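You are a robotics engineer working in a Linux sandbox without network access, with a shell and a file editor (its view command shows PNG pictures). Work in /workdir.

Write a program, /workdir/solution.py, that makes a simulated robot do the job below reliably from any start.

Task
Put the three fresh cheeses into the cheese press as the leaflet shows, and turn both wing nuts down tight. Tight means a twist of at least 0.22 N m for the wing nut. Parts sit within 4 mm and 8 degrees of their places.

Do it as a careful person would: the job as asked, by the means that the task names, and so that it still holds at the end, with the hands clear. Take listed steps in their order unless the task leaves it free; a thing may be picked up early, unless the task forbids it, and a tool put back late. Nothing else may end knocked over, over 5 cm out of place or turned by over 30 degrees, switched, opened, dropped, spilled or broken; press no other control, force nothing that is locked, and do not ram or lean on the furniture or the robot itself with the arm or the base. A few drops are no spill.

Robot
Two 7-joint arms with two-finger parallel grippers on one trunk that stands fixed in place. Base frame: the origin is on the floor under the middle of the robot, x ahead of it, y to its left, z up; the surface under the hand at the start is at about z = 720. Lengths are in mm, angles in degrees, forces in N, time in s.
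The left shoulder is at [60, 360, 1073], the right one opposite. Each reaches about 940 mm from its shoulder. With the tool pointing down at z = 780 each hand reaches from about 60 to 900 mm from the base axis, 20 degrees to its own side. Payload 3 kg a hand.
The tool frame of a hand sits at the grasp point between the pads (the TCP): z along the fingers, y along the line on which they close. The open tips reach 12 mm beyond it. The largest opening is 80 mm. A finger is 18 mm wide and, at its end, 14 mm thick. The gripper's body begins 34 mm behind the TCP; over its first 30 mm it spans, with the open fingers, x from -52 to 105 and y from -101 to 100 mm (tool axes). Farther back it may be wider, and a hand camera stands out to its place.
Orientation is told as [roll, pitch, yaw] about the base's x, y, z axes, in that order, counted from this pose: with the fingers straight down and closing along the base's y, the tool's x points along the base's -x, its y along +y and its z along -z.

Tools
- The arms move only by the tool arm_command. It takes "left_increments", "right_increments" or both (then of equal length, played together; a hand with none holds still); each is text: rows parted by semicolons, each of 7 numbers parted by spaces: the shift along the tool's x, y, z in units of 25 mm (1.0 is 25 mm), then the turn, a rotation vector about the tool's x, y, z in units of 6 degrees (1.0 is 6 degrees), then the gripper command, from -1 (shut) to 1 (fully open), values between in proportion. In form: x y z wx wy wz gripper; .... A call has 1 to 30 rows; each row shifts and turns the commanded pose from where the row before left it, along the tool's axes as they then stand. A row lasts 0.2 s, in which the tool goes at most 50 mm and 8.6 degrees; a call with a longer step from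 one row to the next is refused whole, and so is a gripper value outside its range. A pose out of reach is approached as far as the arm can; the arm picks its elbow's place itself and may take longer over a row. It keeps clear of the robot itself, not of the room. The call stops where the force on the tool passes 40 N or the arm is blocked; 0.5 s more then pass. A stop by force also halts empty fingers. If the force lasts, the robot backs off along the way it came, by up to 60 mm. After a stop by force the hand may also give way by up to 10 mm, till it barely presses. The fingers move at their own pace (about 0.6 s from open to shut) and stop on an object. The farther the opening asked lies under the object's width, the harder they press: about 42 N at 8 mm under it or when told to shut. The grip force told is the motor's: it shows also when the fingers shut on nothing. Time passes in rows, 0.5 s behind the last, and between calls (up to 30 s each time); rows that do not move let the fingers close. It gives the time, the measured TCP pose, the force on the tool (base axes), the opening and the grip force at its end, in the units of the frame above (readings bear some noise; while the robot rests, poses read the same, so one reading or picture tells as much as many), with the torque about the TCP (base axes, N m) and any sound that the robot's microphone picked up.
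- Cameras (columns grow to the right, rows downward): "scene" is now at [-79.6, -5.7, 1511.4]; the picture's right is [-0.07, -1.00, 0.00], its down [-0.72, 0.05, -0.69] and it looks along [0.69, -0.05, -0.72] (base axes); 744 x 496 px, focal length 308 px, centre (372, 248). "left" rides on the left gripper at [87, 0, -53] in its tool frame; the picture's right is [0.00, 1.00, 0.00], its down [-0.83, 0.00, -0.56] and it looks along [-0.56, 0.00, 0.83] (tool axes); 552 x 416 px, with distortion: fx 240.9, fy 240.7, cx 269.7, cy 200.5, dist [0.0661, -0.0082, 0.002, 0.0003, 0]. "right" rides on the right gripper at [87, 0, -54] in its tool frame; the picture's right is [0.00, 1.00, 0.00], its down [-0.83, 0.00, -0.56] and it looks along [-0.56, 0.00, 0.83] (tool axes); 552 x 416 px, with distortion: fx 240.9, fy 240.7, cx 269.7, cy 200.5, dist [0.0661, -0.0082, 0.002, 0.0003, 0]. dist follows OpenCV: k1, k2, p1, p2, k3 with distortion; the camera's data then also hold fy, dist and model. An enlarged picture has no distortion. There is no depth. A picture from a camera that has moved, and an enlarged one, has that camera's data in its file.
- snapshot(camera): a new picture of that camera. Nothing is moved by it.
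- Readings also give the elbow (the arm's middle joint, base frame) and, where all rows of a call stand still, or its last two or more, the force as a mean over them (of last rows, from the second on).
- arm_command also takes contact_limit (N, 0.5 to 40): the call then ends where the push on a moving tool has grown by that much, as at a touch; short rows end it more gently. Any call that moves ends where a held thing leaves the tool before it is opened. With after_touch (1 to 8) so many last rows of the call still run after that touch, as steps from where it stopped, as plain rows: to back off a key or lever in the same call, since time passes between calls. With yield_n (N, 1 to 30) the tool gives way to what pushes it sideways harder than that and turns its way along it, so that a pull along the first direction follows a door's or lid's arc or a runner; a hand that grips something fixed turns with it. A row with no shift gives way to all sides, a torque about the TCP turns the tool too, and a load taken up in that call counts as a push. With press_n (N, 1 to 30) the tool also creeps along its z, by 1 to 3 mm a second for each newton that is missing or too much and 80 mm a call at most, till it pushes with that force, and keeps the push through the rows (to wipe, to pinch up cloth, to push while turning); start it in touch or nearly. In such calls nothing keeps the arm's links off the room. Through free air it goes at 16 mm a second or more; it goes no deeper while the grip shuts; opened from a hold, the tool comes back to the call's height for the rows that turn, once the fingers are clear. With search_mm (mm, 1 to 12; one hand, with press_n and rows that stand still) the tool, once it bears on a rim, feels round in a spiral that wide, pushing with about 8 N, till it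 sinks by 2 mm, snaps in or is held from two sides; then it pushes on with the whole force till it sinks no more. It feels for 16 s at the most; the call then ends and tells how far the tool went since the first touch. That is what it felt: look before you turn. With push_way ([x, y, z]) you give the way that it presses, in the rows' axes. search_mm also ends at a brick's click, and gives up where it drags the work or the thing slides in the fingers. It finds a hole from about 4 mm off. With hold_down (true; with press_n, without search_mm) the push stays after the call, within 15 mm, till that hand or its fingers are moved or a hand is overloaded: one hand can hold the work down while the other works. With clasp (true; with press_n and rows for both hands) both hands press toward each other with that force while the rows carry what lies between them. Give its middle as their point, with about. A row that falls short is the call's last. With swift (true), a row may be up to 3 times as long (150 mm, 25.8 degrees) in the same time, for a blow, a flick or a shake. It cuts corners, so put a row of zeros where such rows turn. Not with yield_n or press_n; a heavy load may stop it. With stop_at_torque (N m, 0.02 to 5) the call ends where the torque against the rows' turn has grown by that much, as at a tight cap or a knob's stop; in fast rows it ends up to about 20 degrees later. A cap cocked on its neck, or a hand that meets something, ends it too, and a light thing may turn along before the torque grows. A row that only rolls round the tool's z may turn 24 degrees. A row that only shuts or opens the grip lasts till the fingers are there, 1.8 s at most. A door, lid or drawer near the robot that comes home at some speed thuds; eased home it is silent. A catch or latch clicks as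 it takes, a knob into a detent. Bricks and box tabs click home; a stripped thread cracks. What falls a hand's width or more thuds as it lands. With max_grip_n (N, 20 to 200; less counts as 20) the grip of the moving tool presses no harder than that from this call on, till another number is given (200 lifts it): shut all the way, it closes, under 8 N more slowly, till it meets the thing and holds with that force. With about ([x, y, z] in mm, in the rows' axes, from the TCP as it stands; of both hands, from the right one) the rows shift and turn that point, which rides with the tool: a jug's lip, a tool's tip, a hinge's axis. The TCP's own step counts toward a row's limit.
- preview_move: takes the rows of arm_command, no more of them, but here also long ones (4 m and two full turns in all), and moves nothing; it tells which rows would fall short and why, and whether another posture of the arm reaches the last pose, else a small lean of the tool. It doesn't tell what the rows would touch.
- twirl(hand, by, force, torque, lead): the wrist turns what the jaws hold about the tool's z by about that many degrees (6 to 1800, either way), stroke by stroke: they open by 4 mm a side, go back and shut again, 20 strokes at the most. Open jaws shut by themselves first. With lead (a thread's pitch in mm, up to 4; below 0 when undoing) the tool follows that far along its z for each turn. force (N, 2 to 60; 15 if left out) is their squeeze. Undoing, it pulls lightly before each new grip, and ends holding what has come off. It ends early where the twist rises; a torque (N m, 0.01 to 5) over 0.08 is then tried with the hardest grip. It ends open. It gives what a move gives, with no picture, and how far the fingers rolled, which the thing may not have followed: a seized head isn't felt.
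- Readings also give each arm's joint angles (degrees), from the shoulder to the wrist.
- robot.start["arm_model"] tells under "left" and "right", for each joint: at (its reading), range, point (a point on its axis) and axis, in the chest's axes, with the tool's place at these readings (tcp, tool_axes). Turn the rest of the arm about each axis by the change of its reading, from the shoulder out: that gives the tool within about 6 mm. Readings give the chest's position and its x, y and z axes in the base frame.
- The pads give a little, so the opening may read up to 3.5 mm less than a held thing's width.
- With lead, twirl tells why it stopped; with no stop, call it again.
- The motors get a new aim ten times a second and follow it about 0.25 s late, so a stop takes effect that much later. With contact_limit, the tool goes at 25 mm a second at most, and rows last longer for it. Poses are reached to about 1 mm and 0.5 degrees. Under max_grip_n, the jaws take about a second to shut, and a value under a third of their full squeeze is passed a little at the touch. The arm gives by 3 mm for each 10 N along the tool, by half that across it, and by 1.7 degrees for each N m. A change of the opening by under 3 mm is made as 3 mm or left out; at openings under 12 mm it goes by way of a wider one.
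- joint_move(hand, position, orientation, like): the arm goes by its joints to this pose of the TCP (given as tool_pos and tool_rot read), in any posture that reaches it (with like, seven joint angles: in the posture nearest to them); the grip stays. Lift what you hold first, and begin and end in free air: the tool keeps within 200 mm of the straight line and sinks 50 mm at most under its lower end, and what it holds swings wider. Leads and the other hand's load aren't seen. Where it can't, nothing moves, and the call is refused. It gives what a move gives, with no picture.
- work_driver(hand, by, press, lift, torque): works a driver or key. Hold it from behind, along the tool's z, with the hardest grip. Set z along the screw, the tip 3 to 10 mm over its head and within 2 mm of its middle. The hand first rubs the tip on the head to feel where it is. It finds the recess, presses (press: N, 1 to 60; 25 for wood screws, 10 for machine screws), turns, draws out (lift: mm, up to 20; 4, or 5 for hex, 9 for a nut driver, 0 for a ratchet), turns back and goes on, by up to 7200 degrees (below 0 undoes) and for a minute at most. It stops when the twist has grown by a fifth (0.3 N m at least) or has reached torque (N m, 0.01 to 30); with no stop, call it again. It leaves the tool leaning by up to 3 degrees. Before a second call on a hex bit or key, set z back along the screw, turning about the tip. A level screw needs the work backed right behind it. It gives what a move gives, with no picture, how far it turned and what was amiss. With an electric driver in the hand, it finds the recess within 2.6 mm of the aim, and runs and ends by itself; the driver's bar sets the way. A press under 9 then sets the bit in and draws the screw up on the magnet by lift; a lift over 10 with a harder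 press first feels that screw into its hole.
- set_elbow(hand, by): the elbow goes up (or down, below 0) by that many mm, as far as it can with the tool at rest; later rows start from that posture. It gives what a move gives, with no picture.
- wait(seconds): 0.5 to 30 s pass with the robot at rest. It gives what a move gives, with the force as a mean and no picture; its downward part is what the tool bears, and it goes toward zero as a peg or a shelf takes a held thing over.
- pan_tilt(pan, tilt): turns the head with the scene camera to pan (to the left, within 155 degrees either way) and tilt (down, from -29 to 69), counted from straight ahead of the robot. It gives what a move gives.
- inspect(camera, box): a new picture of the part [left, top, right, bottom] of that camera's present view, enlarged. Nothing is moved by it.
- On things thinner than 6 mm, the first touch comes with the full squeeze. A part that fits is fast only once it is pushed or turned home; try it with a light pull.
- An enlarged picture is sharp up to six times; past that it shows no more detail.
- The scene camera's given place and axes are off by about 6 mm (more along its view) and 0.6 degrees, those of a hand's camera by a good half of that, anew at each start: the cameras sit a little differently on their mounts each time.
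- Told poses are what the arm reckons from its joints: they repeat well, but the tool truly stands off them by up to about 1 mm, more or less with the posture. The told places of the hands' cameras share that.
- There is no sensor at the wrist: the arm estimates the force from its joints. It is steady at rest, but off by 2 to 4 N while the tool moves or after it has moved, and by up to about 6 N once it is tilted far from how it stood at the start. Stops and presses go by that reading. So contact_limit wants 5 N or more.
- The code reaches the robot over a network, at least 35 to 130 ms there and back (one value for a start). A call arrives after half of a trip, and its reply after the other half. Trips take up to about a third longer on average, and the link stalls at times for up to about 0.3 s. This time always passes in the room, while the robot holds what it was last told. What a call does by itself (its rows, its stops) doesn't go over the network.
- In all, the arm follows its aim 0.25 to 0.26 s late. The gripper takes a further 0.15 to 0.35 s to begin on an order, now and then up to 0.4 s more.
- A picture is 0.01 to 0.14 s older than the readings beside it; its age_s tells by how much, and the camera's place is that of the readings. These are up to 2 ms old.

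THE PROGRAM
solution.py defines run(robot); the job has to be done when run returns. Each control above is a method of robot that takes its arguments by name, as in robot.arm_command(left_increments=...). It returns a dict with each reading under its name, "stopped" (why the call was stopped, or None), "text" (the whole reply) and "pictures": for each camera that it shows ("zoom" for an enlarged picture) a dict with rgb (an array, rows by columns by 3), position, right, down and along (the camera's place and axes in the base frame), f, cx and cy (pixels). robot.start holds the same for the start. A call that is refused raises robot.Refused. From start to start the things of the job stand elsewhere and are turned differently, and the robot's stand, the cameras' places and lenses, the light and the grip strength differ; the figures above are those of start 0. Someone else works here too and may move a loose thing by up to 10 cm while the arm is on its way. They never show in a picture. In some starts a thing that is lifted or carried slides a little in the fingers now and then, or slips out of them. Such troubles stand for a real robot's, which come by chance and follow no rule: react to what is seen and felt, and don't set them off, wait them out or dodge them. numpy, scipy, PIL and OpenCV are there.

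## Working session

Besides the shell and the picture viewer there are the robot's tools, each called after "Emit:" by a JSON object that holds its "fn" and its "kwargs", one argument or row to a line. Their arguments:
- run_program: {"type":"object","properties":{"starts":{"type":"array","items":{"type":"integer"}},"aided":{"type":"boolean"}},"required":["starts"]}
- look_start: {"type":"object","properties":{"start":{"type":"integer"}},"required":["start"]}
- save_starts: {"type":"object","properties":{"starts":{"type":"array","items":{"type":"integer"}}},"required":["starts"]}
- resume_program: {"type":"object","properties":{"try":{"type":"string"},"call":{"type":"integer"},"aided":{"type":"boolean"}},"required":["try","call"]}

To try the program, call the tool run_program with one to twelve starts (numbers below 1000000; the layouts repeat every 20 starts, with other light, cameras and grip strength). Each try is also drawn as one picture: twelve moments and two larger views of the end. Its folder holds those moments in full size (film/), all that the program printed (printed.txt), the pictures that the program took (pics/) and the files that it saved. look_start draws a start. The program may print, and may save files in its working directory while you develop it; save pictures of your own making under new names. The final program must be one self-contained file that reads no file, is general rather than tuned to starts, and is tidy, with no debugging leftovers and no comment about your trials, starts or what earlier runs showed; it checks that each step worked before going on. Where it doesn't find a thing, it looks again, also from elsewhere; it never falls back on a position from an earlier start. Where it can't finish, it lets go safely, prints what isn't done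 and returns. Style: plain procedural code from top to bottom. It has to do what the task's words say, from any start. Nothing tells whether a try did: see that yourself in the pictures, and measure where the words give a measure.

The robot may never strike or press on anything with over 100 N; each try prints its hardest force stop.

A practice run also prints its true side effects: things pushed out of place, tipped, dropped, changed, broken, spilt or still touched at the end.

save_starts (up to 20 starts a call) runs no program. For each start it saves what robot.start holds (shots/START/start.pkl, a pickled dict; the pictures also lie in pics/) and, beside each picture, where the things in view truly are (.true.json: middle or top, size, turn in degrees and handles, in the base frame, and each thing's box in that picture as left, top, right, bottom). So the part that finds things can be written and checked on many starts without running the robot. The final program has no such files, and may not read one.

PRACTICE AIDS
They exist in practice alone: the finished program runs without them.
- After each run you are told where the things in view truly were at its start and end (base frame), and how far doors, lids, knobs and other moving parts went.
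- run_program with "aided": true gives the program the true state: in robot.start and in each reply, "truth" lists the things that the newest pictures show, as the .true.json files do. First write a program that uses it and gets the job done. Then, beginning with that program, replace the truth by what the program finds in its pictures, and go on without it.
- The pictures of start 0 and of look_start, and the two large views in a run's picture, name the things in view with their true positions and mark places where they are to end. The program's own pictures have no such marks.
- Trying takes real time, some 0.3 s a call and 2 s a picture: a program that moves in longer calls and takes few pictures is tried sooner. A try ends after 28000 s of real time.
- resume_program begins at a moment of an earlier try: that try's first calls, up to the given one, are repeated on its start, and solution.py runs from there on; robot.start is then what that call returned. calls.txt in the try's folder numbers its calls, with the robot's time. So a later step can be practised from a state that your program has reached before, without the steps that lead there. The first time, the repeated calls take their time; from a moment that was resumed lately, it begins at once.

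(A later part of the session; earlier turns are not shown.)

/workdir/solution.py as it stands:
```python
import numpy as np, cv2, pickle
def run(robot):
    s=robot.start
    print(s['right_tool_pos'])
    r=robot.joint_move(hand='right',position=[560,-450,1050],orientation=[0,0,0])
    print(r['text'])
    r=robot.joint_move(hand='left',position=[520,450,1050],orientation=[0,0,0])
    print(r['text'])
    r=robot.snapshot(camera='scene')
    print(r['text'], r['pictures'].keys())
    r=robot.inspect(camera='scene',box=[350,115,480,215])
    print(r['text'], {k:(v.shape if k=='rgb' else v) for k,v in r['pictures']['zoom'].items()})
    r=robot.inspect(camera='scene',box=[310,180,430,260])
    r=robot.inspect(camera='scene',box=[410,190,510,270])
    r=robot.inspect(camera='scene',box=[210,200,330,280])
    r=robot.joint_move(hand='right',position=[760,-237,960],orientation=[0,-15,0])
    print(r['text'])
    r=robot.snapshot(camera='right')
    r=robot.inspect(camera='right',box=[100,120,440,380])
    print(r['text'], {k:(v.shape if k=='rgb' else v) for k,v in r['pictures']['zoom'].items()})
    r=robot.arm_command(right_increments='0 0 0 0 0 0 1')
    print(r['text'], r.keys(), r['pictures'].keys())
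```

Emit:
{"fn": "run_program", "kwargs": {
  "starts": [0],
  "aided": true
}}

```text
start 0: the program ran to its end; ended at 7 s after 11 calls; force stops 0; side effects: none; picture: runs/002_start0/film.png
truly, at the start (base frame, mm): press bed middle [801.0, -42.0, 802.0], turned 88.0 degrees; cheese mould middle [678.0, 165.0, 761.0], turned -90.0 degrees; fresh cheese middle [718.0, -280.0, 752.0], turned -79.0 degrees; wooden follower middle [753.0, 192.0, 751.0], turned -100.0 degrees; cheese mould middle [678.0, 255.0, 761.0], turned -90.0 degrees; fresh cheese middle [817.0, -484.0, 746.0], turned 15.0 degrees; wooden follower middle [831.0, 253.0, 751.0], turned -169.0 degrees; cheese mould middle [612.0, 408.0, 756.0], turned 75.0 degrees; fresh cheese middle [791.0, -363.0, 750.0], turned -157.0 degrees; wooden follower middle [757.0, 399.0, 747.0], turned 70.0 degrees; press beam middle [663.0, -45.0, 751.0], turned -90.0 degrees; wing nut middle [615.0, -334.0, 729.0], turned -179.0 degrees; wing nut middle [674.0, -477.0, 731.0], turned -177.0 degrees; draining board middle [735.0, -45.0, 731.0], turned -90.0 degrees; cheese press leaflet middle [991.0, -237.0, 853.0], turned -86.0 degrees
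truly, at the end (base frame, mm): press bed middle [801.0, -42.0, 802.0], turned 88.0 degrees; cheese mould middle [678.0, 165.0, 761.0], turned -90.0 degrees; fresh cheese middle [718.0, -280.0, 752.0], turned -79.0 degrees; wooden follower middle [753.0, 192.0, 751.0], turned -100.0 degrees; cheese mould middle [678.0, 255.0, 761.0], turned -90.0 degrees; fresh cheese middle [817.0, -484.0, 746.0], turned 15.0 degrees; wooden follower middle [831.0, 253.0, 751.0], turned -169.0 degrees; cheese mould middle [612.0, 408.0, 756.0], turned 75.0 degrees; fresh cheese middle [791.0, -363.0, 750.0], turned -157.0 degrees; wooden follower middle [757.0, 399.0, 747.0], turned 70.0 degrees; press beam middle [663.0, -45.0, 751.0], turned -90.0 degrees; wing nut middle [615.0, -334.0, 729.0], turned -179.0 degrees; wing nut middle [674.0, -477.0, 731.0], turned -177.0 degrees; cheese press leaflet middle [991.0, -237.0, 853.0], turned -86.0 degrees; draining board middle [735.0, -45.0, 731.0], turned -90.0 degrees
 0.6928, -0.0467, -0.7196]), 'f': 1526.1, 'cx': 158.7, 'cy': 659.7, 'age_s': 0.095, 'rgb': (496, 744, 3)}
t: 6.2
left_tool_pos: [519.4, 449.9, 1049.6]
left_tool_rot: [0.0, 0.0, 0.0]
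left_wrist_force: [-0.4, 0.6, 0.6]
left_moment: [-0.02, -0.11, -0.06]
left_gripper_width: 80.0
left_finger_force: 0.1
left_joint angles: [8.6, -12.8, -19.0, 135.4, -4.9, 56.8, -7.3]
left_elbow: [69.9, 385.9, 1398.0]
right_tool_pos: [760.3, -236.7, 959.7]
right_tool_rot: [0.1, -14.9, 0.0]
right_wrist_force: [-0.6, -1.7, 1.1]
right_moment: [0.29, -0.16, 0.05]
right_gripper_width: 80.0
right_finger_force: 0.0
right_joint angles: [13.6, 28.2, -3.7, 100.4, -1.4, 36.8, 11.6]
right_elbow: [277.0, -313.1, 1313.1]
chest position: [0.3, 0.2, 1072.8]
chest axes: [[1.0, 0.0002, 0.0], [-0.0002, 1.0, 0.0], [0.0, 0.0, 1.0]]
head pan, tilt: [-3.9, 46.0]
1.65 times; it has an f, cx and cy of its own {'position': array([ 663.1, -236.9,  989.7]), 'right': array([-0.0011,  1.    ,  0.0025]), 'down': array([ 0.6543, -0.0012,  0.7562]), 'along': array([ 0.7562,  0.0025, -0.6543]), 'f': 396.4, 'cx': 275.7, 'cy': 131.8, 'age_s': 0.093, 'rgb': (417, 552, 3)}
t: 7.0
left_tool_pos: [519.8, 449.0, 1049.6]
left_tool_rot: [0.0, 0.1, -0.1]
left_wrist_force: [-0.5, 0.7, 0.6]
left_mean force: [-0.43, 0.72, 0.64]
left_moment: [-0.13, -0.04, 0.03]
left_gripper_width: 80.0
left_finger_force: 0.1
left_joint angles: [8.7, -12.8, -19.0, 135.4, -4.9, 56.9, -7.2]
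left_elbow: [69.9, 385.9, 1398.0]
right_tool_pos: [760.2, -236.8, 959.5]
right_tool_rot: [0.2, -15.0, -0.1]
right_wrist_force: [-0.7, -1.4, 1.1]
right_mean force: [-0.77, -1.49, 0.94]
right_moment: [0.23, -0.16, 0.05]
right_gripper_width: 80.0
right_finger_force: 0.1
right_joint angles: [13.7, 28.2, -3.7, 100.5, -1.4, 36.6, 11.6]
right_elbow: [277.0, -313.1, 1313.1]
right joints allow a turn about the tool's z of: [140.0, -250.0]
chest position: [0.3, 0.1, 1072.8]
chest axes: [[1.0, 0.0, 0.0], [0.0, 1.0, 0.0], [0.0, 0.0, 1.0]]
head pan, tilt: [-3.9, 46.0] dict_keys(['stopped', 'text', 't', 'left_tool_pos', 'left_tool_rot', 'left_wrist_force', 'left_mean force', 'left_moment', 'left_gripper_width', 'left_finger_force', 'left_joint angles', 'left_elbow', 'right_tool_pos', 'right_tool_rot', 'right_wrist_force', 'right_mean force', 'right_moment', 'right_gripper_width', 'right_finger_force', 'right_joint angles', 'right_elbow', "right joints allow a turn about the tool's z of", 'chest position', 'chest axes', 'head pan, tilt', 'truth', 'pictures']) dict_keys([])
```

```bash
cd /workdir; ls -R runs/002_start0; cat runs/002_start0/calls.txt; head -70 runs/002_start0/printed.txt | cut -c1-300 | tail -30
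```

```text
runs/002_start0:
calls.txt
film
film.png
pics
printed.txt
solution.py

runs/002_start0/film:
00_0s.png
01_0s.png
02_0s.png
03_4s.png
04_4s.png
05_4s.png
06_4s.png
07_4s.png
08_4s.png
09_7s.png
10_7s.png
11_7s.png

runs/002_start0/pics:
000_left.json
000_left.png
000_right.json
000_right.png
000_scene.json
000_scene.png
003_scene.json
003_scene.png
004_zoom.json
004_zoom.png
005_zoom.json
005_zoom.png
006_zoom.json
006_zoom.png
007_zoom.json
007_zoom.png
009_right.json
009_right.png
010_zoom.json
010_zoom.png
1 1.7 s joint_move
2 4.0 s joint_move
3 4.0 s snapshot
4 4.1 s inspect
5 4.2 s inspect
6 4.2 s inspect
7 4.3 s inspect
8 6.2 s joint_move
9 6.2 s snapshot
10 6.3 s inspect
11 7.0 s arm_command
head pan, tilt: [-3.9, 46.0]
taken dict_keys(['scene'])
4.96 times; it has an f, cx and cy of its own {'position': array([ -79.6,   -5.7, 1511.4]), 'right': array([-0.0673, -0.9977,  0.    ]), 'down': array([-0.718 ,  0.0484, -0.6944]), 'along': array([ 0.6928, -0.0467, -0.7196]), 'f': 1526.1, 'cx': 158.7, 'cy': 659.7, 'age_s': 0.095, 'rgb': (496, 744, 3
t: 6.2
left_tool_pos: [519.4, 449.9, 1049.6]
left_tool_rot: [0.0, 0.0, 0.0]
left_wrist_force: [-0.4, 0.6, 0.6]
left_moment: [-0.02, -0.11, -0.06]
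left_gripper_width: 80.0
left_finger_force: 0.1
left_joint angles: [8.6, -12.8, -19.0, 135.4, -4.9, 56.8, -7.3]
left_elbow: [69.9, 385.9, 1398.0]
right_tool_pos: [760.3, -236.7, 959.7]
right_tool_rot: [0.1, -14.9, 0.0]
right_wrist_force: [-0.6, -1.7, 1.1]
right_moment: [0.29, -0.16, 0.05]
right_gripper_width: 80.0
right_finger_force: 0.0
right_joint angles: [13.6, 28.2, -3.7, 100.4, -1.4, 36.8, 11.6]
right_elbow: [277.0, -313.1, 1313.1]
chest position: [0.3, 0.2, 1072.8]
chest axes: [[1.0, 0.0002, 0.0], [-0.0002, 1.0, 0.0], [0.0, 0.0, 1.0]]
head pan, tilt: [-3.9, 46.0]
1.65 times; it has an f, cx and cy of its own {'position': array([ 663.1, -236.9,  989.7]), 'right': array([-0.0011,  1.    ,  0.0025]), 'down': array([ 0.6543, -0.0012,  0.7562]), 'along': array([ 0.7562,  0.0025, -0.6543]), 'f': 396.4, 'cx': 275.7, 'cy': 131.8, 'age_s': 0.093, 'rgb': (417, 552, 3)
t: 7.0
left_tool_pos: [519.8, 449.0, 1049.6]
left_tool_rot: [0.0, 0.1, -0.1]
left_wrist_force: [-0.5, 0.7, 0.6]
left_mean force: [-0.43, 0.72, 0.64]
left_moment: [-0.13, -0.04, 0.03]
```

View /workdir/runs/002_start0/pics/004_zoom.png

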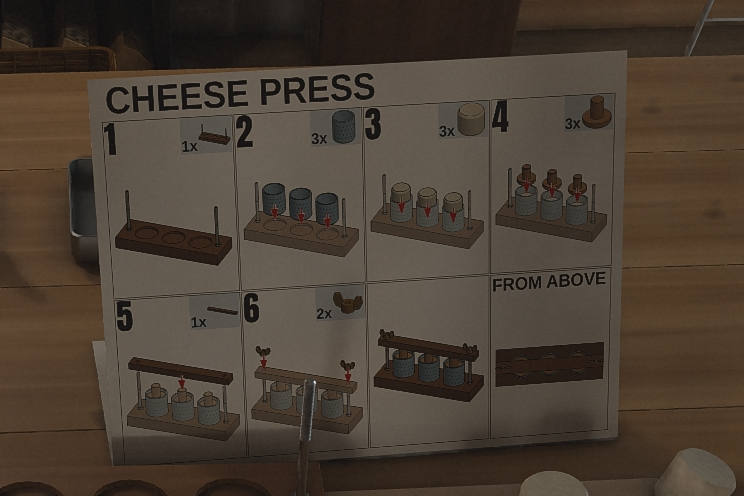

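View /workdir/runs/002_start0/pics/005_zoom.png

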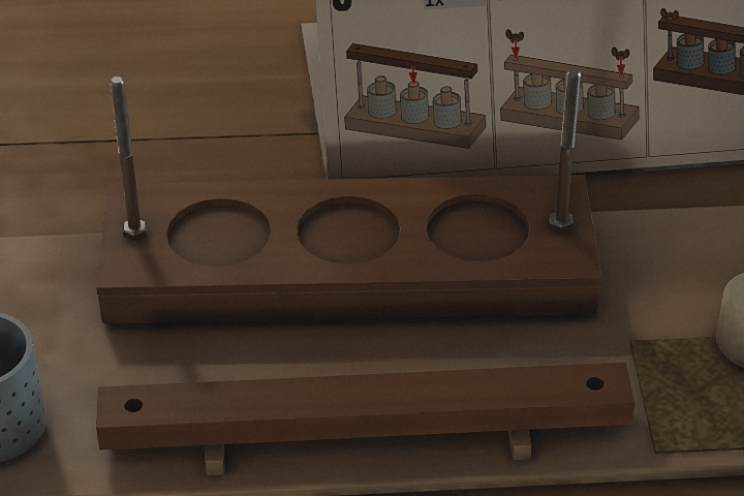

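View /workdir/runs/002_start0/pics/006_zoom.png

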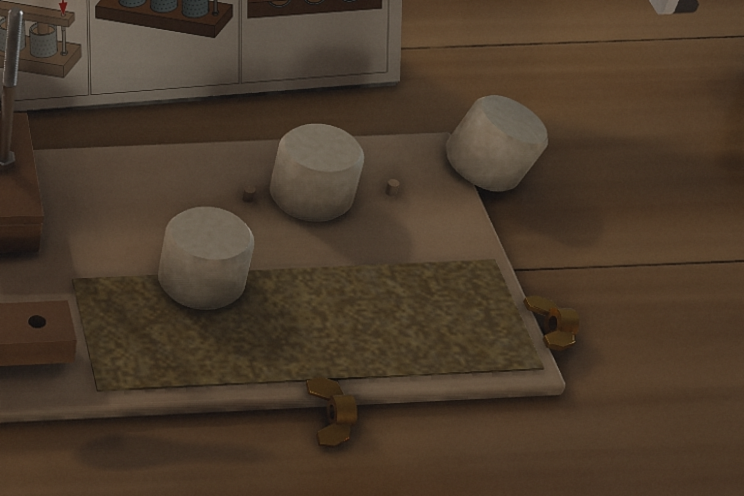

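View /workdir/runs/002_start0/pics/007_zoom.png

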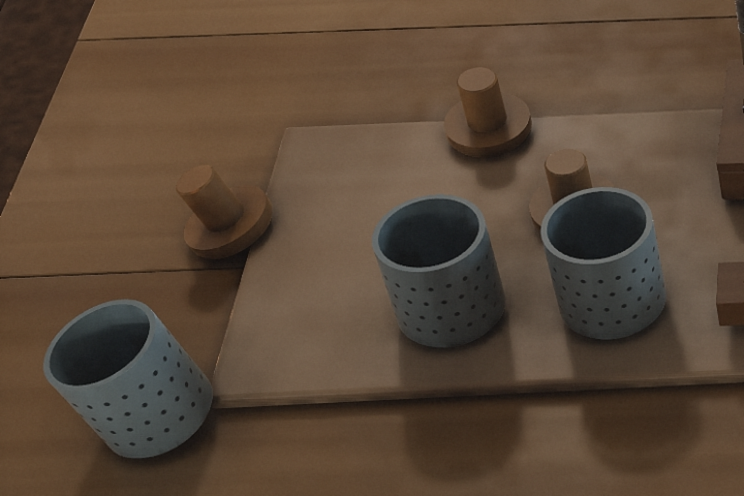

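View /workdir/runs/002_start0/pics/010_zoom.png

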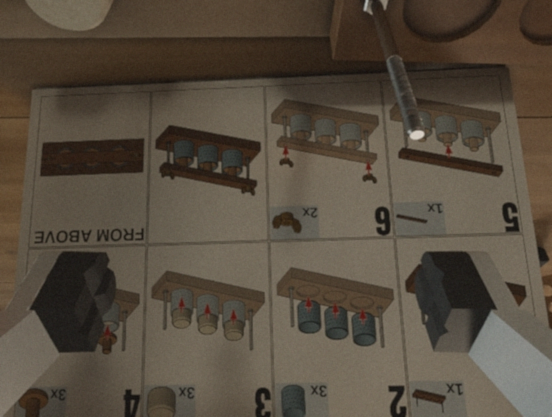

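View /workdir/runs/002_start0/film.png

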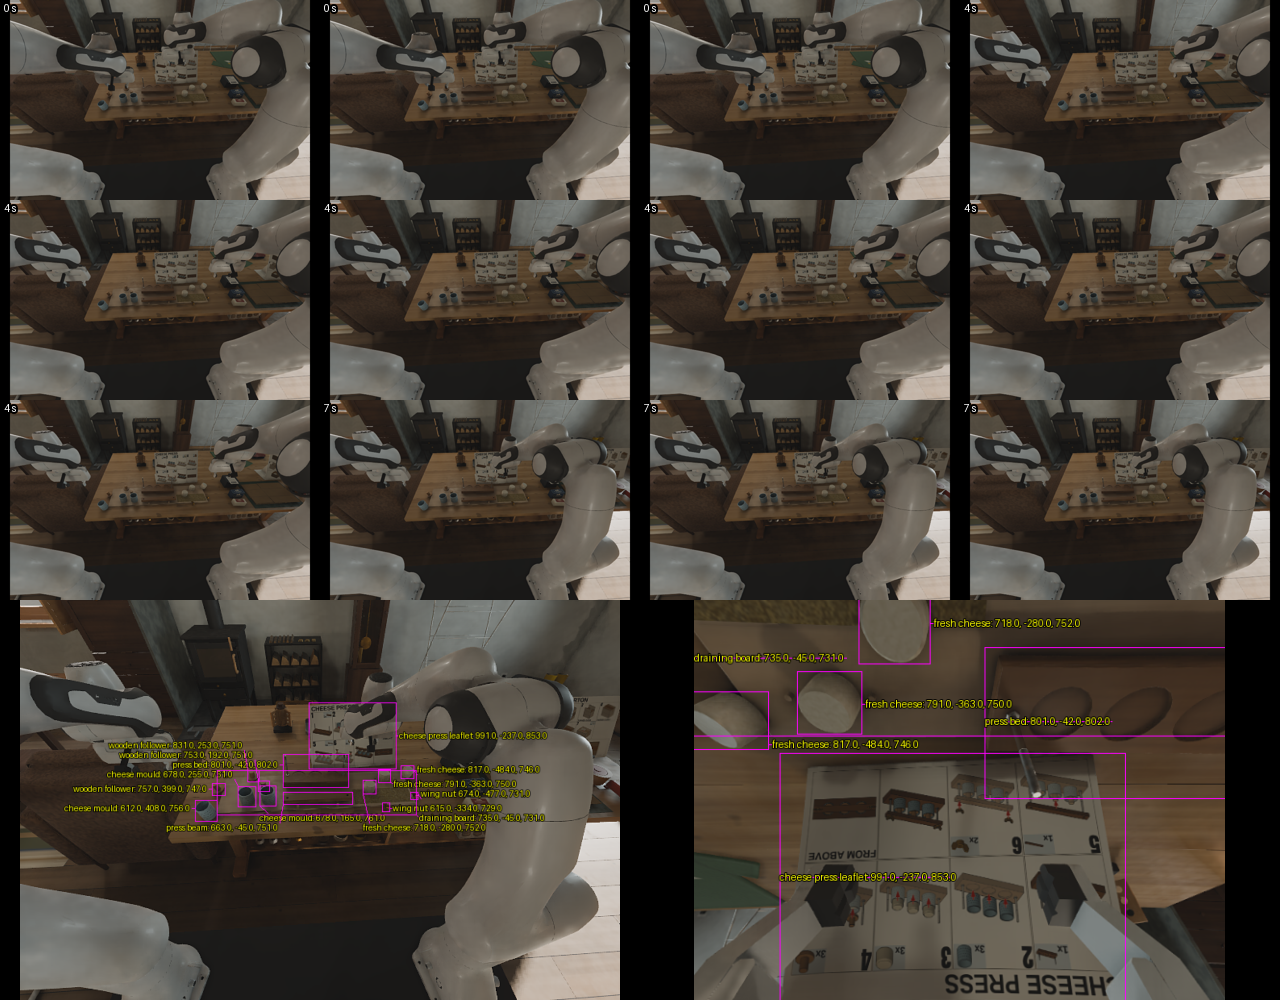

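```bash
mkdir -p /workdir/dev && cd /workdir && cat > dev/base0.py <<'EOF'
import numpy as np, cv2, pickle, os, time
from scipy.spatial.transform import Rotation as Rot
R0=np.diag([-1.,1,-1])
S={}
def rpy2R(r): return Rot.from_euler('xyz',r,degrees=True).as_matrix()@R0
def R2rpy(R): return Rot.from_matrix(R@R0).as_euler('xyz',degrees=True)
def init(robot):
    S['robot']=robot; S['r']=robot.start; S['grip']={'left':1.,'right':1.}; S['log']=[]; S['mount']={}
    for h in ('left','right'):
        if h in robot.start['pictures']:
            p=robot.start['pictures'][h]; P,R=pose(h)
            S['mount'][h]=(R.T@(p['position']-P), R.T@np.array([p['right'],p['down'],p['along']]).T, p)
        else:
            p=robot.snapshot(camera=h)['pictures'][h]; P,R=pose(h)
            S['mount'][h]=(R.T@(p['position']-P), R.T@np.array([p['right'],p['down'],p['along']]).T, p)
def call(name,**k):
    r=getattr(S['robot'],name)(**k)
    if 'left_tool_pos' in r: S['r']=r
    if r.get('stopped'): print('STOPPED',name,r['stopped'])
    return r
def pose(h): return np.array(S['r'][h+'_tool_pos']),rpy2R(S['r'][h+'_tool_rot'])
def rows(P,R,P1,R1,g,step=40,ang=8,n=None):
    w=Rot.from_matrix(R.T@R1).as_rotvec()
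    n=n or max(1,int(np.ceil(max(np.linalg.norm(P1-P)/step,np.degrees(np.linalg.norm(w))/ang))))
    out=[]
    for i in range(n):
        Ri=R@Rot.from_rotvec(w*i/n).as_matrix()
        out.append(list(Ri.T@(P1-P)/n/25)+list(np.degrees(w)/n/6)+[g])
    return out
def txt(rs): return ';'.join(' '.join('%.4f'%v for v in r) for r in rs)
def move(h,P1,R1=None,step=40,ang=8,**k):
    P,R=pose(h); R1=R if R1 is None else R1
    rs=rows(P,R,np.array(P1,float),R1,S['grip'][h],step,ang)
    for i in range(0,len(rs),30):
        r=call('arm_command',**{h+'_increments':txt(rs[i:i+30])},**k)
        if r['stopped']: break
    return r
def grip(h,w,n=1,**k):
    S['grip'][h]=w/40-1
    return call('arm_command',**{h+'_increments':txt([[0]*6+[S['grip'][h]]]*n)},**k)
def show(h,tag=''):
    r=S['r']; print(tag,h,'t',r['t'],r[h+'_tool_pos'],r[h+'_tool_rot'],'F',r[h+'_wrist_force'],'M',r[h+'_moment'],'w',r[h+'_gripper_width'],r[h+'_finger_force'],'q',r[h+'_joint angles'])
def keep(r,key,h,tag):
    p=dict(r['pictures'][key]); p['hand']=h; p['tag']=tag; p['truth']=r.get('truth')
    if h!='scene': p['tool']=pose(h); p['width']=S['r'][h+'_gripper_width']; p['q']=S['r'][h+'_joint angles']
    S['log'].append(p); return p
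def snap(h,tag=''):
    return keep(call('snapshot',camera=h),h,h,tag)
def zoom(h,X,rad,tag=''):
    if h=='scene':
        p=S['scene']; C=p['position']; Rc=np.array([p['right'],p['down'],p['along']]).T; dist=np.zeros(5)
    else:
        P,R=pose(h); t,M,p=S['mount'][h]; C=P+R@t; Rc=R@M; dist=p.get('dist',np.zeros(5))
    v=Rc.T@(np.array(X,float)-C); x,y=v[:2]/v[2]; r2=x*x+y*y; k=1+dist[0]*r2+dist[1]*r2*r2
    u,w=p['cx']+p['f']*x*k,p['cy']+p['f']*y*k
    H,W=p['rgb'].shape[:2]
    b=min(H/2,p['f']*rad/v[2]*np.sqrt(1+r2)); a=b*W/H
    u=np.clip(u,a,W-a); w=np.clip(w,b,H-b)
    return keep(call('inspect',camera=h,box=[int(round(z)) for z in (u-a,w-b,u+a,w+b)]),'zoom',h,tag)
def aim(h,X,d,rpy):
    """put the camera's axis through X at distance d"""
    R=rpy2R(rpy); t,M,p=S['mount'][h]
    return np.array(X,float)-R@M[:,2]*d-R@t,R
def dump(name='log.pkl'):
    pickle.dump(S['log'],open(name,'wb'))
EOF
cat > dev/e1.py <<'EOF'
def run(robot):
    init(robot); S['scene']=robot.start['pictures']['scene']
    print(os.getcwd(), os.listdir('.'))
    move('left',[520,400,1050],rpy2R([0,0,0])); show('left')
    # nuts
    for X,tag,rad in [([615,-334,729],'nutA',28),([674,-477,731],'nutB',28),([718,-280,752],'cheese',42)]:
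        for rpy in ([0,34,0],[0,-10,0],[0,-10,70],[0,-10,-70]):
            P,R=aim('right',X,210,rpy)
            move('right',P,R); show('right',tag); print('   want',P.round(1),rpy)
            zoom('right',X,rad,tag)
    move('right',[600,-250,1000],rpy2R([0,0,0]))
    for X,tag,rad in [([799,-173,830],'rodR',70),([801,-42,755],'bed',120),([663,-176,760],'hole',30)]:
        for rpy in ([0,20,0],[0,-20,0]):
            P,R=aim('right',X,300,rpy)
            move('right',P,R); show('right',tag); print('   want',P.round(1),rpy)
            zoom('right',X,rad,tag)
    move('right',[560,-400,1050],rpy2R([0,0,0]))
    for X,tag,rad in [([678,255,761],'mould',50),([753,192,751],'fol',40)]:
        for rpy in ([0,30,0],[0,-10,0],[0,-10,-70]):
            P,R=aim('left',X,240,rpy)
            move('left',P,R); show('left',tag); print('   want',P.round(1),rpy)
            zoom('left',X,rad,tag)
    move('left',[560,150,1000],rpy2R([0,0,0]))
    zoom('scene',[560,150,1050],160,'hand')
    move('left',[560,150,1000],rpy2R([0,0,-90]))
    zoom('scene',[560,150,1050],160,'hand')
    dump()
EOF
cat dev/base0.py dev/e1.py > solution.py
```

```text
(no output)
```

Emit:
{"fn": "run_program", "kwargs": {
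  "starts": [0],
  "aided": true
}}

```text
start 0: the program ran to its end; ended at 74 s after 55 calls; force stops 0; side effects: none; picture: runs/003_start0/film.png
truly, at the start (base frame, mm): press bed middle [801.0, -42.0, 802.0], turned 88.0 degrees; cheese mould middle [678.0, 165.0, 761.0], turned -90.0 degrees; fresh cheese middle [718.0, -280.0, 752.0], turned -79.0 degrees; wooden follower middle [753.0, 192.0, 751.0], turned -100.0 degrees; cheese mould middle [678.0, 255.0, 761.0], turned -90.0 degrees; fresh cheese middle [817.0, -484.0, 746.0], turned 15.0 degrees; wooden follower middle [831.0, 253.0, 751.0], turned -169.0 degrees; cheese mould middle [612.0, 408.0, 756.0], turned 75.0 degrees; fresh cheese middle [791.0, -363.0, 750.0], turned -157.0 degrees; wooden follower middle [757.0, 399.0, 747.0], turned 70.0 degrees; press beam middle [663.0, -45.0, 751.0], turned -90.0 degrees; wing nut middle [615.0, -334.0, 729.0], turned -179.0 degrees; wing nut middle [674.0, -477.0, 731.0], turned -177.0 degrees; draining board middle [735.0, -45.0, 731.0], turned -90.0 degrees; cheese press leaflet middle [991.0, -237.0, 853.0], turned -86.0 degrees
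truly, at the end (base frame, mm): press bed middle [801.0, -42.0, 802.0], turned 88.0 degrees; cheese mould middle [678.0, 165.0, 761.0], turned -90.0 degrees; fresh cheese middle [718.0, -280.0, 752.0], turned -79.0 degrees; wooden follower middle [753.0, 192.0, 751.0], turned -100.0 degrees; cheese mould middle [678.0, 255.0, 761.0], turned -90.0 degrees; fresh cheese middle [817.0, -484.0, 746.0], turned 15.0 degrees; wooden follower middle [831.0, 253.0, 751.0], turned -169.0 degrees; cheese mould middle [612.0, 408.0, 756.0], turned 75.0 degrees; fresh cheese middle [791.0, -363.0, 750.0], turned -157.0 degrees; wooden follower middle [757.0, 399.0, 747.0], turned 70.0 degrees; press beam middle [663.0, -45.0, 751.0], turned -90.0 degrees; wing nut middle [615.0, -334.0, 729.0], turned -179.0 degrees; wing nut middle [674.0, -477.0, 731.0], turned -177.0 degrees; draining board middle [735.0, -45.0, 731.0], turned -90.0 degrees; wrapped cheese middle [595.0, -720.0, 740.0], turned -94.0 degrees
 [0.0, -0.17, -0.01] w 80.0 0.0 q [45.9, 39.3, -36.1, 104.3, 17.1, 42.8, 74.5]
   want [ 700.4 -231.2  864.7] [0, -10, -70]
rodR right t 41.2 [759.4, -185.7, 1033.8] [-0.2, 16.9, 0.0] F [-0.4, 0.0, 0.7] M [-0.12, 0.04, -0.05] w 80.0 0.1 q [17.9, 61.6, -18.8, 26.1, 19.3, 110.2, 10.4]
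   want [ 788.3 -173.  1040.8] [0, 20, 0]
rodR right t 43.2 [655.4, -172.5, 985.0] [0.4, -19.9, -0.2] F [1.8, -0.8, 1.2] M [0.14, 0.37, 0.09] w 80.0 0.0 q [59.2, 15.4, -41.5, 123.5, 8.2, 26.1, 13.8]
   want [ 655.3 -173.   984.6] [0, -20, 0]
bed right t 45.8 [760.1, -70.7, 969.9] [0.0, 11.2, 0.1] F [-0.9, 0.3, -0.1] M [0.06, 0.05, -0.1] w 80.0 0.0 q [29.3, 63.7, -23.8, 33.6, 24.4, 95.8, 16.3]
   want [790.3 -42.  965.8] [0, 20, 0]
bed right t 47.8 [658.2, -41.7, 910.6] [0.0, -19.8, -0.3] F [-0.9, 0.4, 0.8] M [0.01, -0.13, 0.07] w 80.0 0.0 q [66.1, 34.3, -38.5, 110.9, 21.0, 25.8, 18.4]
   want [657.3 -42.  909.6] [0, -20, 0]
hole right t 50.2 [652.3, -175.7, 969.3] [-0.1, 20.0, -0.2] F [-2.8, 0.5, 1.1] M [-0.13, -0.12, -0.01] w 80.0 0.0 q [43.6, 35.0, -35.7, 88.2, 22.9, 83.9, 3.1]
   want [ 652.3 -176.   970.8] [0, 20, 0]
hole right t 52.1 [518.9, -177.6, 913.7] [0.1, -20.2, 0.1] F [-1.0, -0.7, 1.1] M [0.21, -0.15, 0.05] w 80.0 0.0 q [75.3, 4.0, -54.9, 149.6, -22.4, 10.0, 42.4]
   want [ 519.3 -176.   914.6] [0, -20, 0]
mould left t 56.8 [709.2, 257.4, 911.8] [0.1, 29.8, 0.2] F [0.5, -0.6, 0.9] M [-0.2, -0.02, -0.06] w 80.0 0.1 q [8.5, 50.7, -1.3, 62.4, 4.7, 96.5, 6.9]
   want [708.6 255.4 911.1] [0, 30, 0]
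mould left t 59.2 [605.4, 255.3, 895.2] [-0.1, -9.8, -0.2] F [-1.4, -1.0, 0.8] M [-0.03, -0.05, 0.03] w 80.0 0.2 q [14.7, 13.7, -3.7, 133.1, -2.3, 23.5, 13.0]
   want [605.  255.4 895.7] [0, -10, 0]
mould left t 61.6 [653.4, 324.0, 896.5] [0.3, -9.8, -70.2] F [-1.2, 0.8, -0.2] M [-0.17, -0.2, -0.08] w 80.0 0.1 q [-10.9, 20.7, 13.2, 120.6, 7.6, 35.7, -74.9]
   want [653.4 323.7 895.7] [0, -10, -70]
fol left t 64.2 [760.4, 215.9, 899.0] [-4.0, 23.5, -13.2] F [0.3, 0.8, 1.9] M [-0.16, 0.07, 0.05] w 80.0 0.0 q [10.5, 70.3, 0.7, 28.6, 2.5, 104.7, -1.4]
   want [783.6 192.4 901.1] [0, 30, 0]
fol left t 66.2 [680.5, 192.7, 886.5] [0.0, -10.2, 0.2] F [-1.3, 0.5, 1.0] M [-0.12, -0.13, -0.04] w 80.0 0.1 q [19.8, 26.3, -4.5, 114.5, -1.7, 29.5, 17.5]
   want [680.  192.4 885.7] [0, -10, 0]
fol left t 68.6 [728.3, 260.1, 885.1] [-0.1, -9.9, -70.4] F [-1.4, 1.0, 1.7] M [-0.19, -0.22, -0.12] w 80.0 0.0 q [-8.1, 34.1, 16.7, 101.7, -0.4, 41.3, -64.5]
   want [728.4 260.7 885.7] [0, -10, -70]
```

```bash
cd /workdir; ls runs/003_start0; head -30 runs/003_start0/printed.txt | cut -c1-220; cat > dev/mont.py <<'EOF'
import pickle,sys,numpy as np,cv2
def mont(ims,cols,out,gain=True,size=None):
    o=[]
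    for im in ims:
        if gain:
            im=np.clip(im.astype(float)*(235/np.percentile(im,99.5)),0,255).astype(np.uint8)
        o.append(cv2.resize(im,size or (552,416),interpolation=cv2.INTER_AREA))
    while len(o)%cols: o.append(np.zeros_like(o[0]))
    cv2.imwrite(out,np.vstack([np.hstack(o[i:i+cols]) for i in range(0,len(o),cols)])[:,:,::-1])
if __name__=='__main__':
    L=pickle.load(open(sys.argv[1],'rb'))
    idx=eval(sys.argv[2])
    mont([L[i]['rgb'] for i in idx],int(sys.argv[3]),sys.argv[4])
EOF
python3 dev/mont.py runs/003_start0/log.pkl "range(8)" 3 a.png;python3 dev/mont.py runs/003_start0/log.pkl "range(8,17)" 3 b.png; python3 dev/mont.py runs/003_start0/log.pkl "range(17,26)" 3 c.png
```

```text
calls.txt
film
film.png
log.pkl
pics
printed.txt
solution.py
/workdir/runs/003_start0 ['.link', 'solution.py', 'printed.txt', 'pics']
 left t 2.5 [520.4, 399.1, 1050.4] [0.0, 0.1, -0.1] F [-1.4, -0.5, 0.4] M [-0.03, 0.01, -0.06] w 80.0 0.1 q [3.4, -13.4, -8.0, 136.5, -2.2, 56.8, -3.2]
nutA right t 4.8 [656.2, -333.7, 845.5] [0.1, 34.2, 0.0] F [-0.8, 0.5, -0.7] M [-0.01, -0.01, 0.02] w 80.0 0.2 q [2.5, 46.0, -0.6, 81.2, 1.6, 87.0, 1.4]
   want [ 655.9 -333.9  846.1] [0, 34, 0]
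nutA right t 6.6 [562.4, -334.0, 841.4] [-0.1, -10.4, 0.1] F [0.9, 0.3, 1.8] M [0.06, 0.28, -0.15] w 80.0 0.1 q [5.0, 15.1, -2.0, 143.5, -0.9, 11.0, 4.0]
   want [ 563.1 -333.9  841.7] [0, -10, 0]
nutA right t 9.0 [597.5, -382.0, 842.1] [0.0, -10.0, 70.1] F [-1.0, 0.7, 0.4] M [0.05, -0.02, 0.15] w 80.0 0.1 q [-29.0, 21.9, 24.4, 131.6, 2.0, 26.0, -78.3]
   want [ 597.1 -382.7  841.7] [0, -10, 70]
nutA right t 13.2 [597.6, -285.6, 841.6] [0.0, -9.8, -70.5] F [-0.2, 0.2, 1.1] M [0.16, 0.02, -0.08] w 80.0 0.0 q [35.9, 23.0, -25.6, 129.9, 0.1, 27.9, 82.5]
   want [ 597.4 -285.2  841.7] [0, -10, -70]
nutB right t 16.1 [716.7, -476.0, 848.6] [0.1, 34.2, 0.3] F [-1.0, 1.8, 0.0] M [-0.36, -0.03, 0.11] w 80.0 0.1 q [-4.8, 65.0, -7.6, 46.7, 1.1, 102.3, -10.6]
   want [ 714.9 -476.9  848.1] [0, 34, 0]
nutB right t 18.0 [621.9, -476.2, 843.9] [-0.4, -10.3, 0.3] F [0.1, 0.8, 1.4] M [0.18, 0.3, -0.04] w 80.0 0.1 q [-7.4, 22.8, -3.7, 129.3, 9.8, 18.1, -20.0]
   want [ 622.1 -476.9  843.7] [0, -10, 0]
nutB right t 20.4 [656.0, -526.2, 843.5] [0.3, -9.9, 69.7] F [-1.9, 1.8, 1.0] M [-0.3, -0.18, 0.0] w 80.0 0.0 q [-31.9, 31.5, 15.2, 112.1, 3.4, 37.5, -91.3]
   want [ 656.1 -525.7  843.7] [0, -10, 70]
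nutB right t 24.7 [656.7, -428.9, 843.6] [0.1, -9.6, -70.2] F [-1.9, -0.4, -0.4] M [0.18, -0.14, -0.12] w 80.0 0.1 q [25.4, 31.2, -30.4, 119.2, 12.5, 30.3, 58.8]
   want [ 656.4 -428.2  843.7] [0, -10, -70]
cheese right t 27.7 [748.6, -293.1, 866.0] [-2.9, 30.1, -7.3] F [-1.6, 0.1, -1.7] M [-0.13, 0.05, 0.03] w 80.0 0.0 q [6.3, 74.1, -6.4, 26.8, 8.8, 109.3, 10.1]
   want [ 758.9 -279.9  869.1] [0, 34, 0]
cheese right t 29.9 [666.0, -279.4, 865.2] [0.2, -10.0, -0.3] F [-2.0, 0.4, 0.1] M [0.11, -0.29, -0.03] w 80.0 0.0 q [25.0, 25.7, -16.7, 121.2, 13.1, 24.8, -0.7]
   want [ 666.1 -279.9  864.7] [0, -10, 0]
cheese right t 32.3 [699.8, -328.3, 864.3] [0.3, -10.1, 70.2] F [-1.7, 0.8, -1.1] M [0.02, -0.11, 0.01] w 80.0 0.0 q [-3.2, 30.3, 4.9, 109.5, 11.7, 37.6, -78.4]
   want [ 700.1 -328.7  864.7] [0, -10, 70]
cheese right t 36.5 [700.8, -232.7, 863.9] [0.2, -10.4, -70.4] F [-1.7, 0.2, 0.2] M [0.0, -0.17, -0.01] w 80.0 0.0 q [45.9, 39.3, -36.1, 104.3, 17.1, 42.8, 74.5]
   want [ 700.4 -231.2  864.7] [0, -10, -70]
rodR right t 41.2 [759.4, -185.7, 1033.8] [-0.2, 16.9, 0.0] F [-0.4, 0.0, 0.7] M [-0.12, 0.04, -0.05] w 80.0 0.1 q [17.9, 61.6, -18.8, 26.1, 19.3, 110.2, 10.4]
   want [ 788.3 -173.  1040.8] [0, 20, 0]
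rodR right t 43.2 [655.4, -172.5, 985.0] [0.4, -19.9, -0.2] F [1.8, -0.8, 1.2] M [0.14, 0.37, 0.09] w 80.0 0.0 q [59.2, 15.4, -41.5, 123.5, 8.2, 26.1, 13.8]
   want [ 655.3 -173.   984.6] [0, -20, 0]
```

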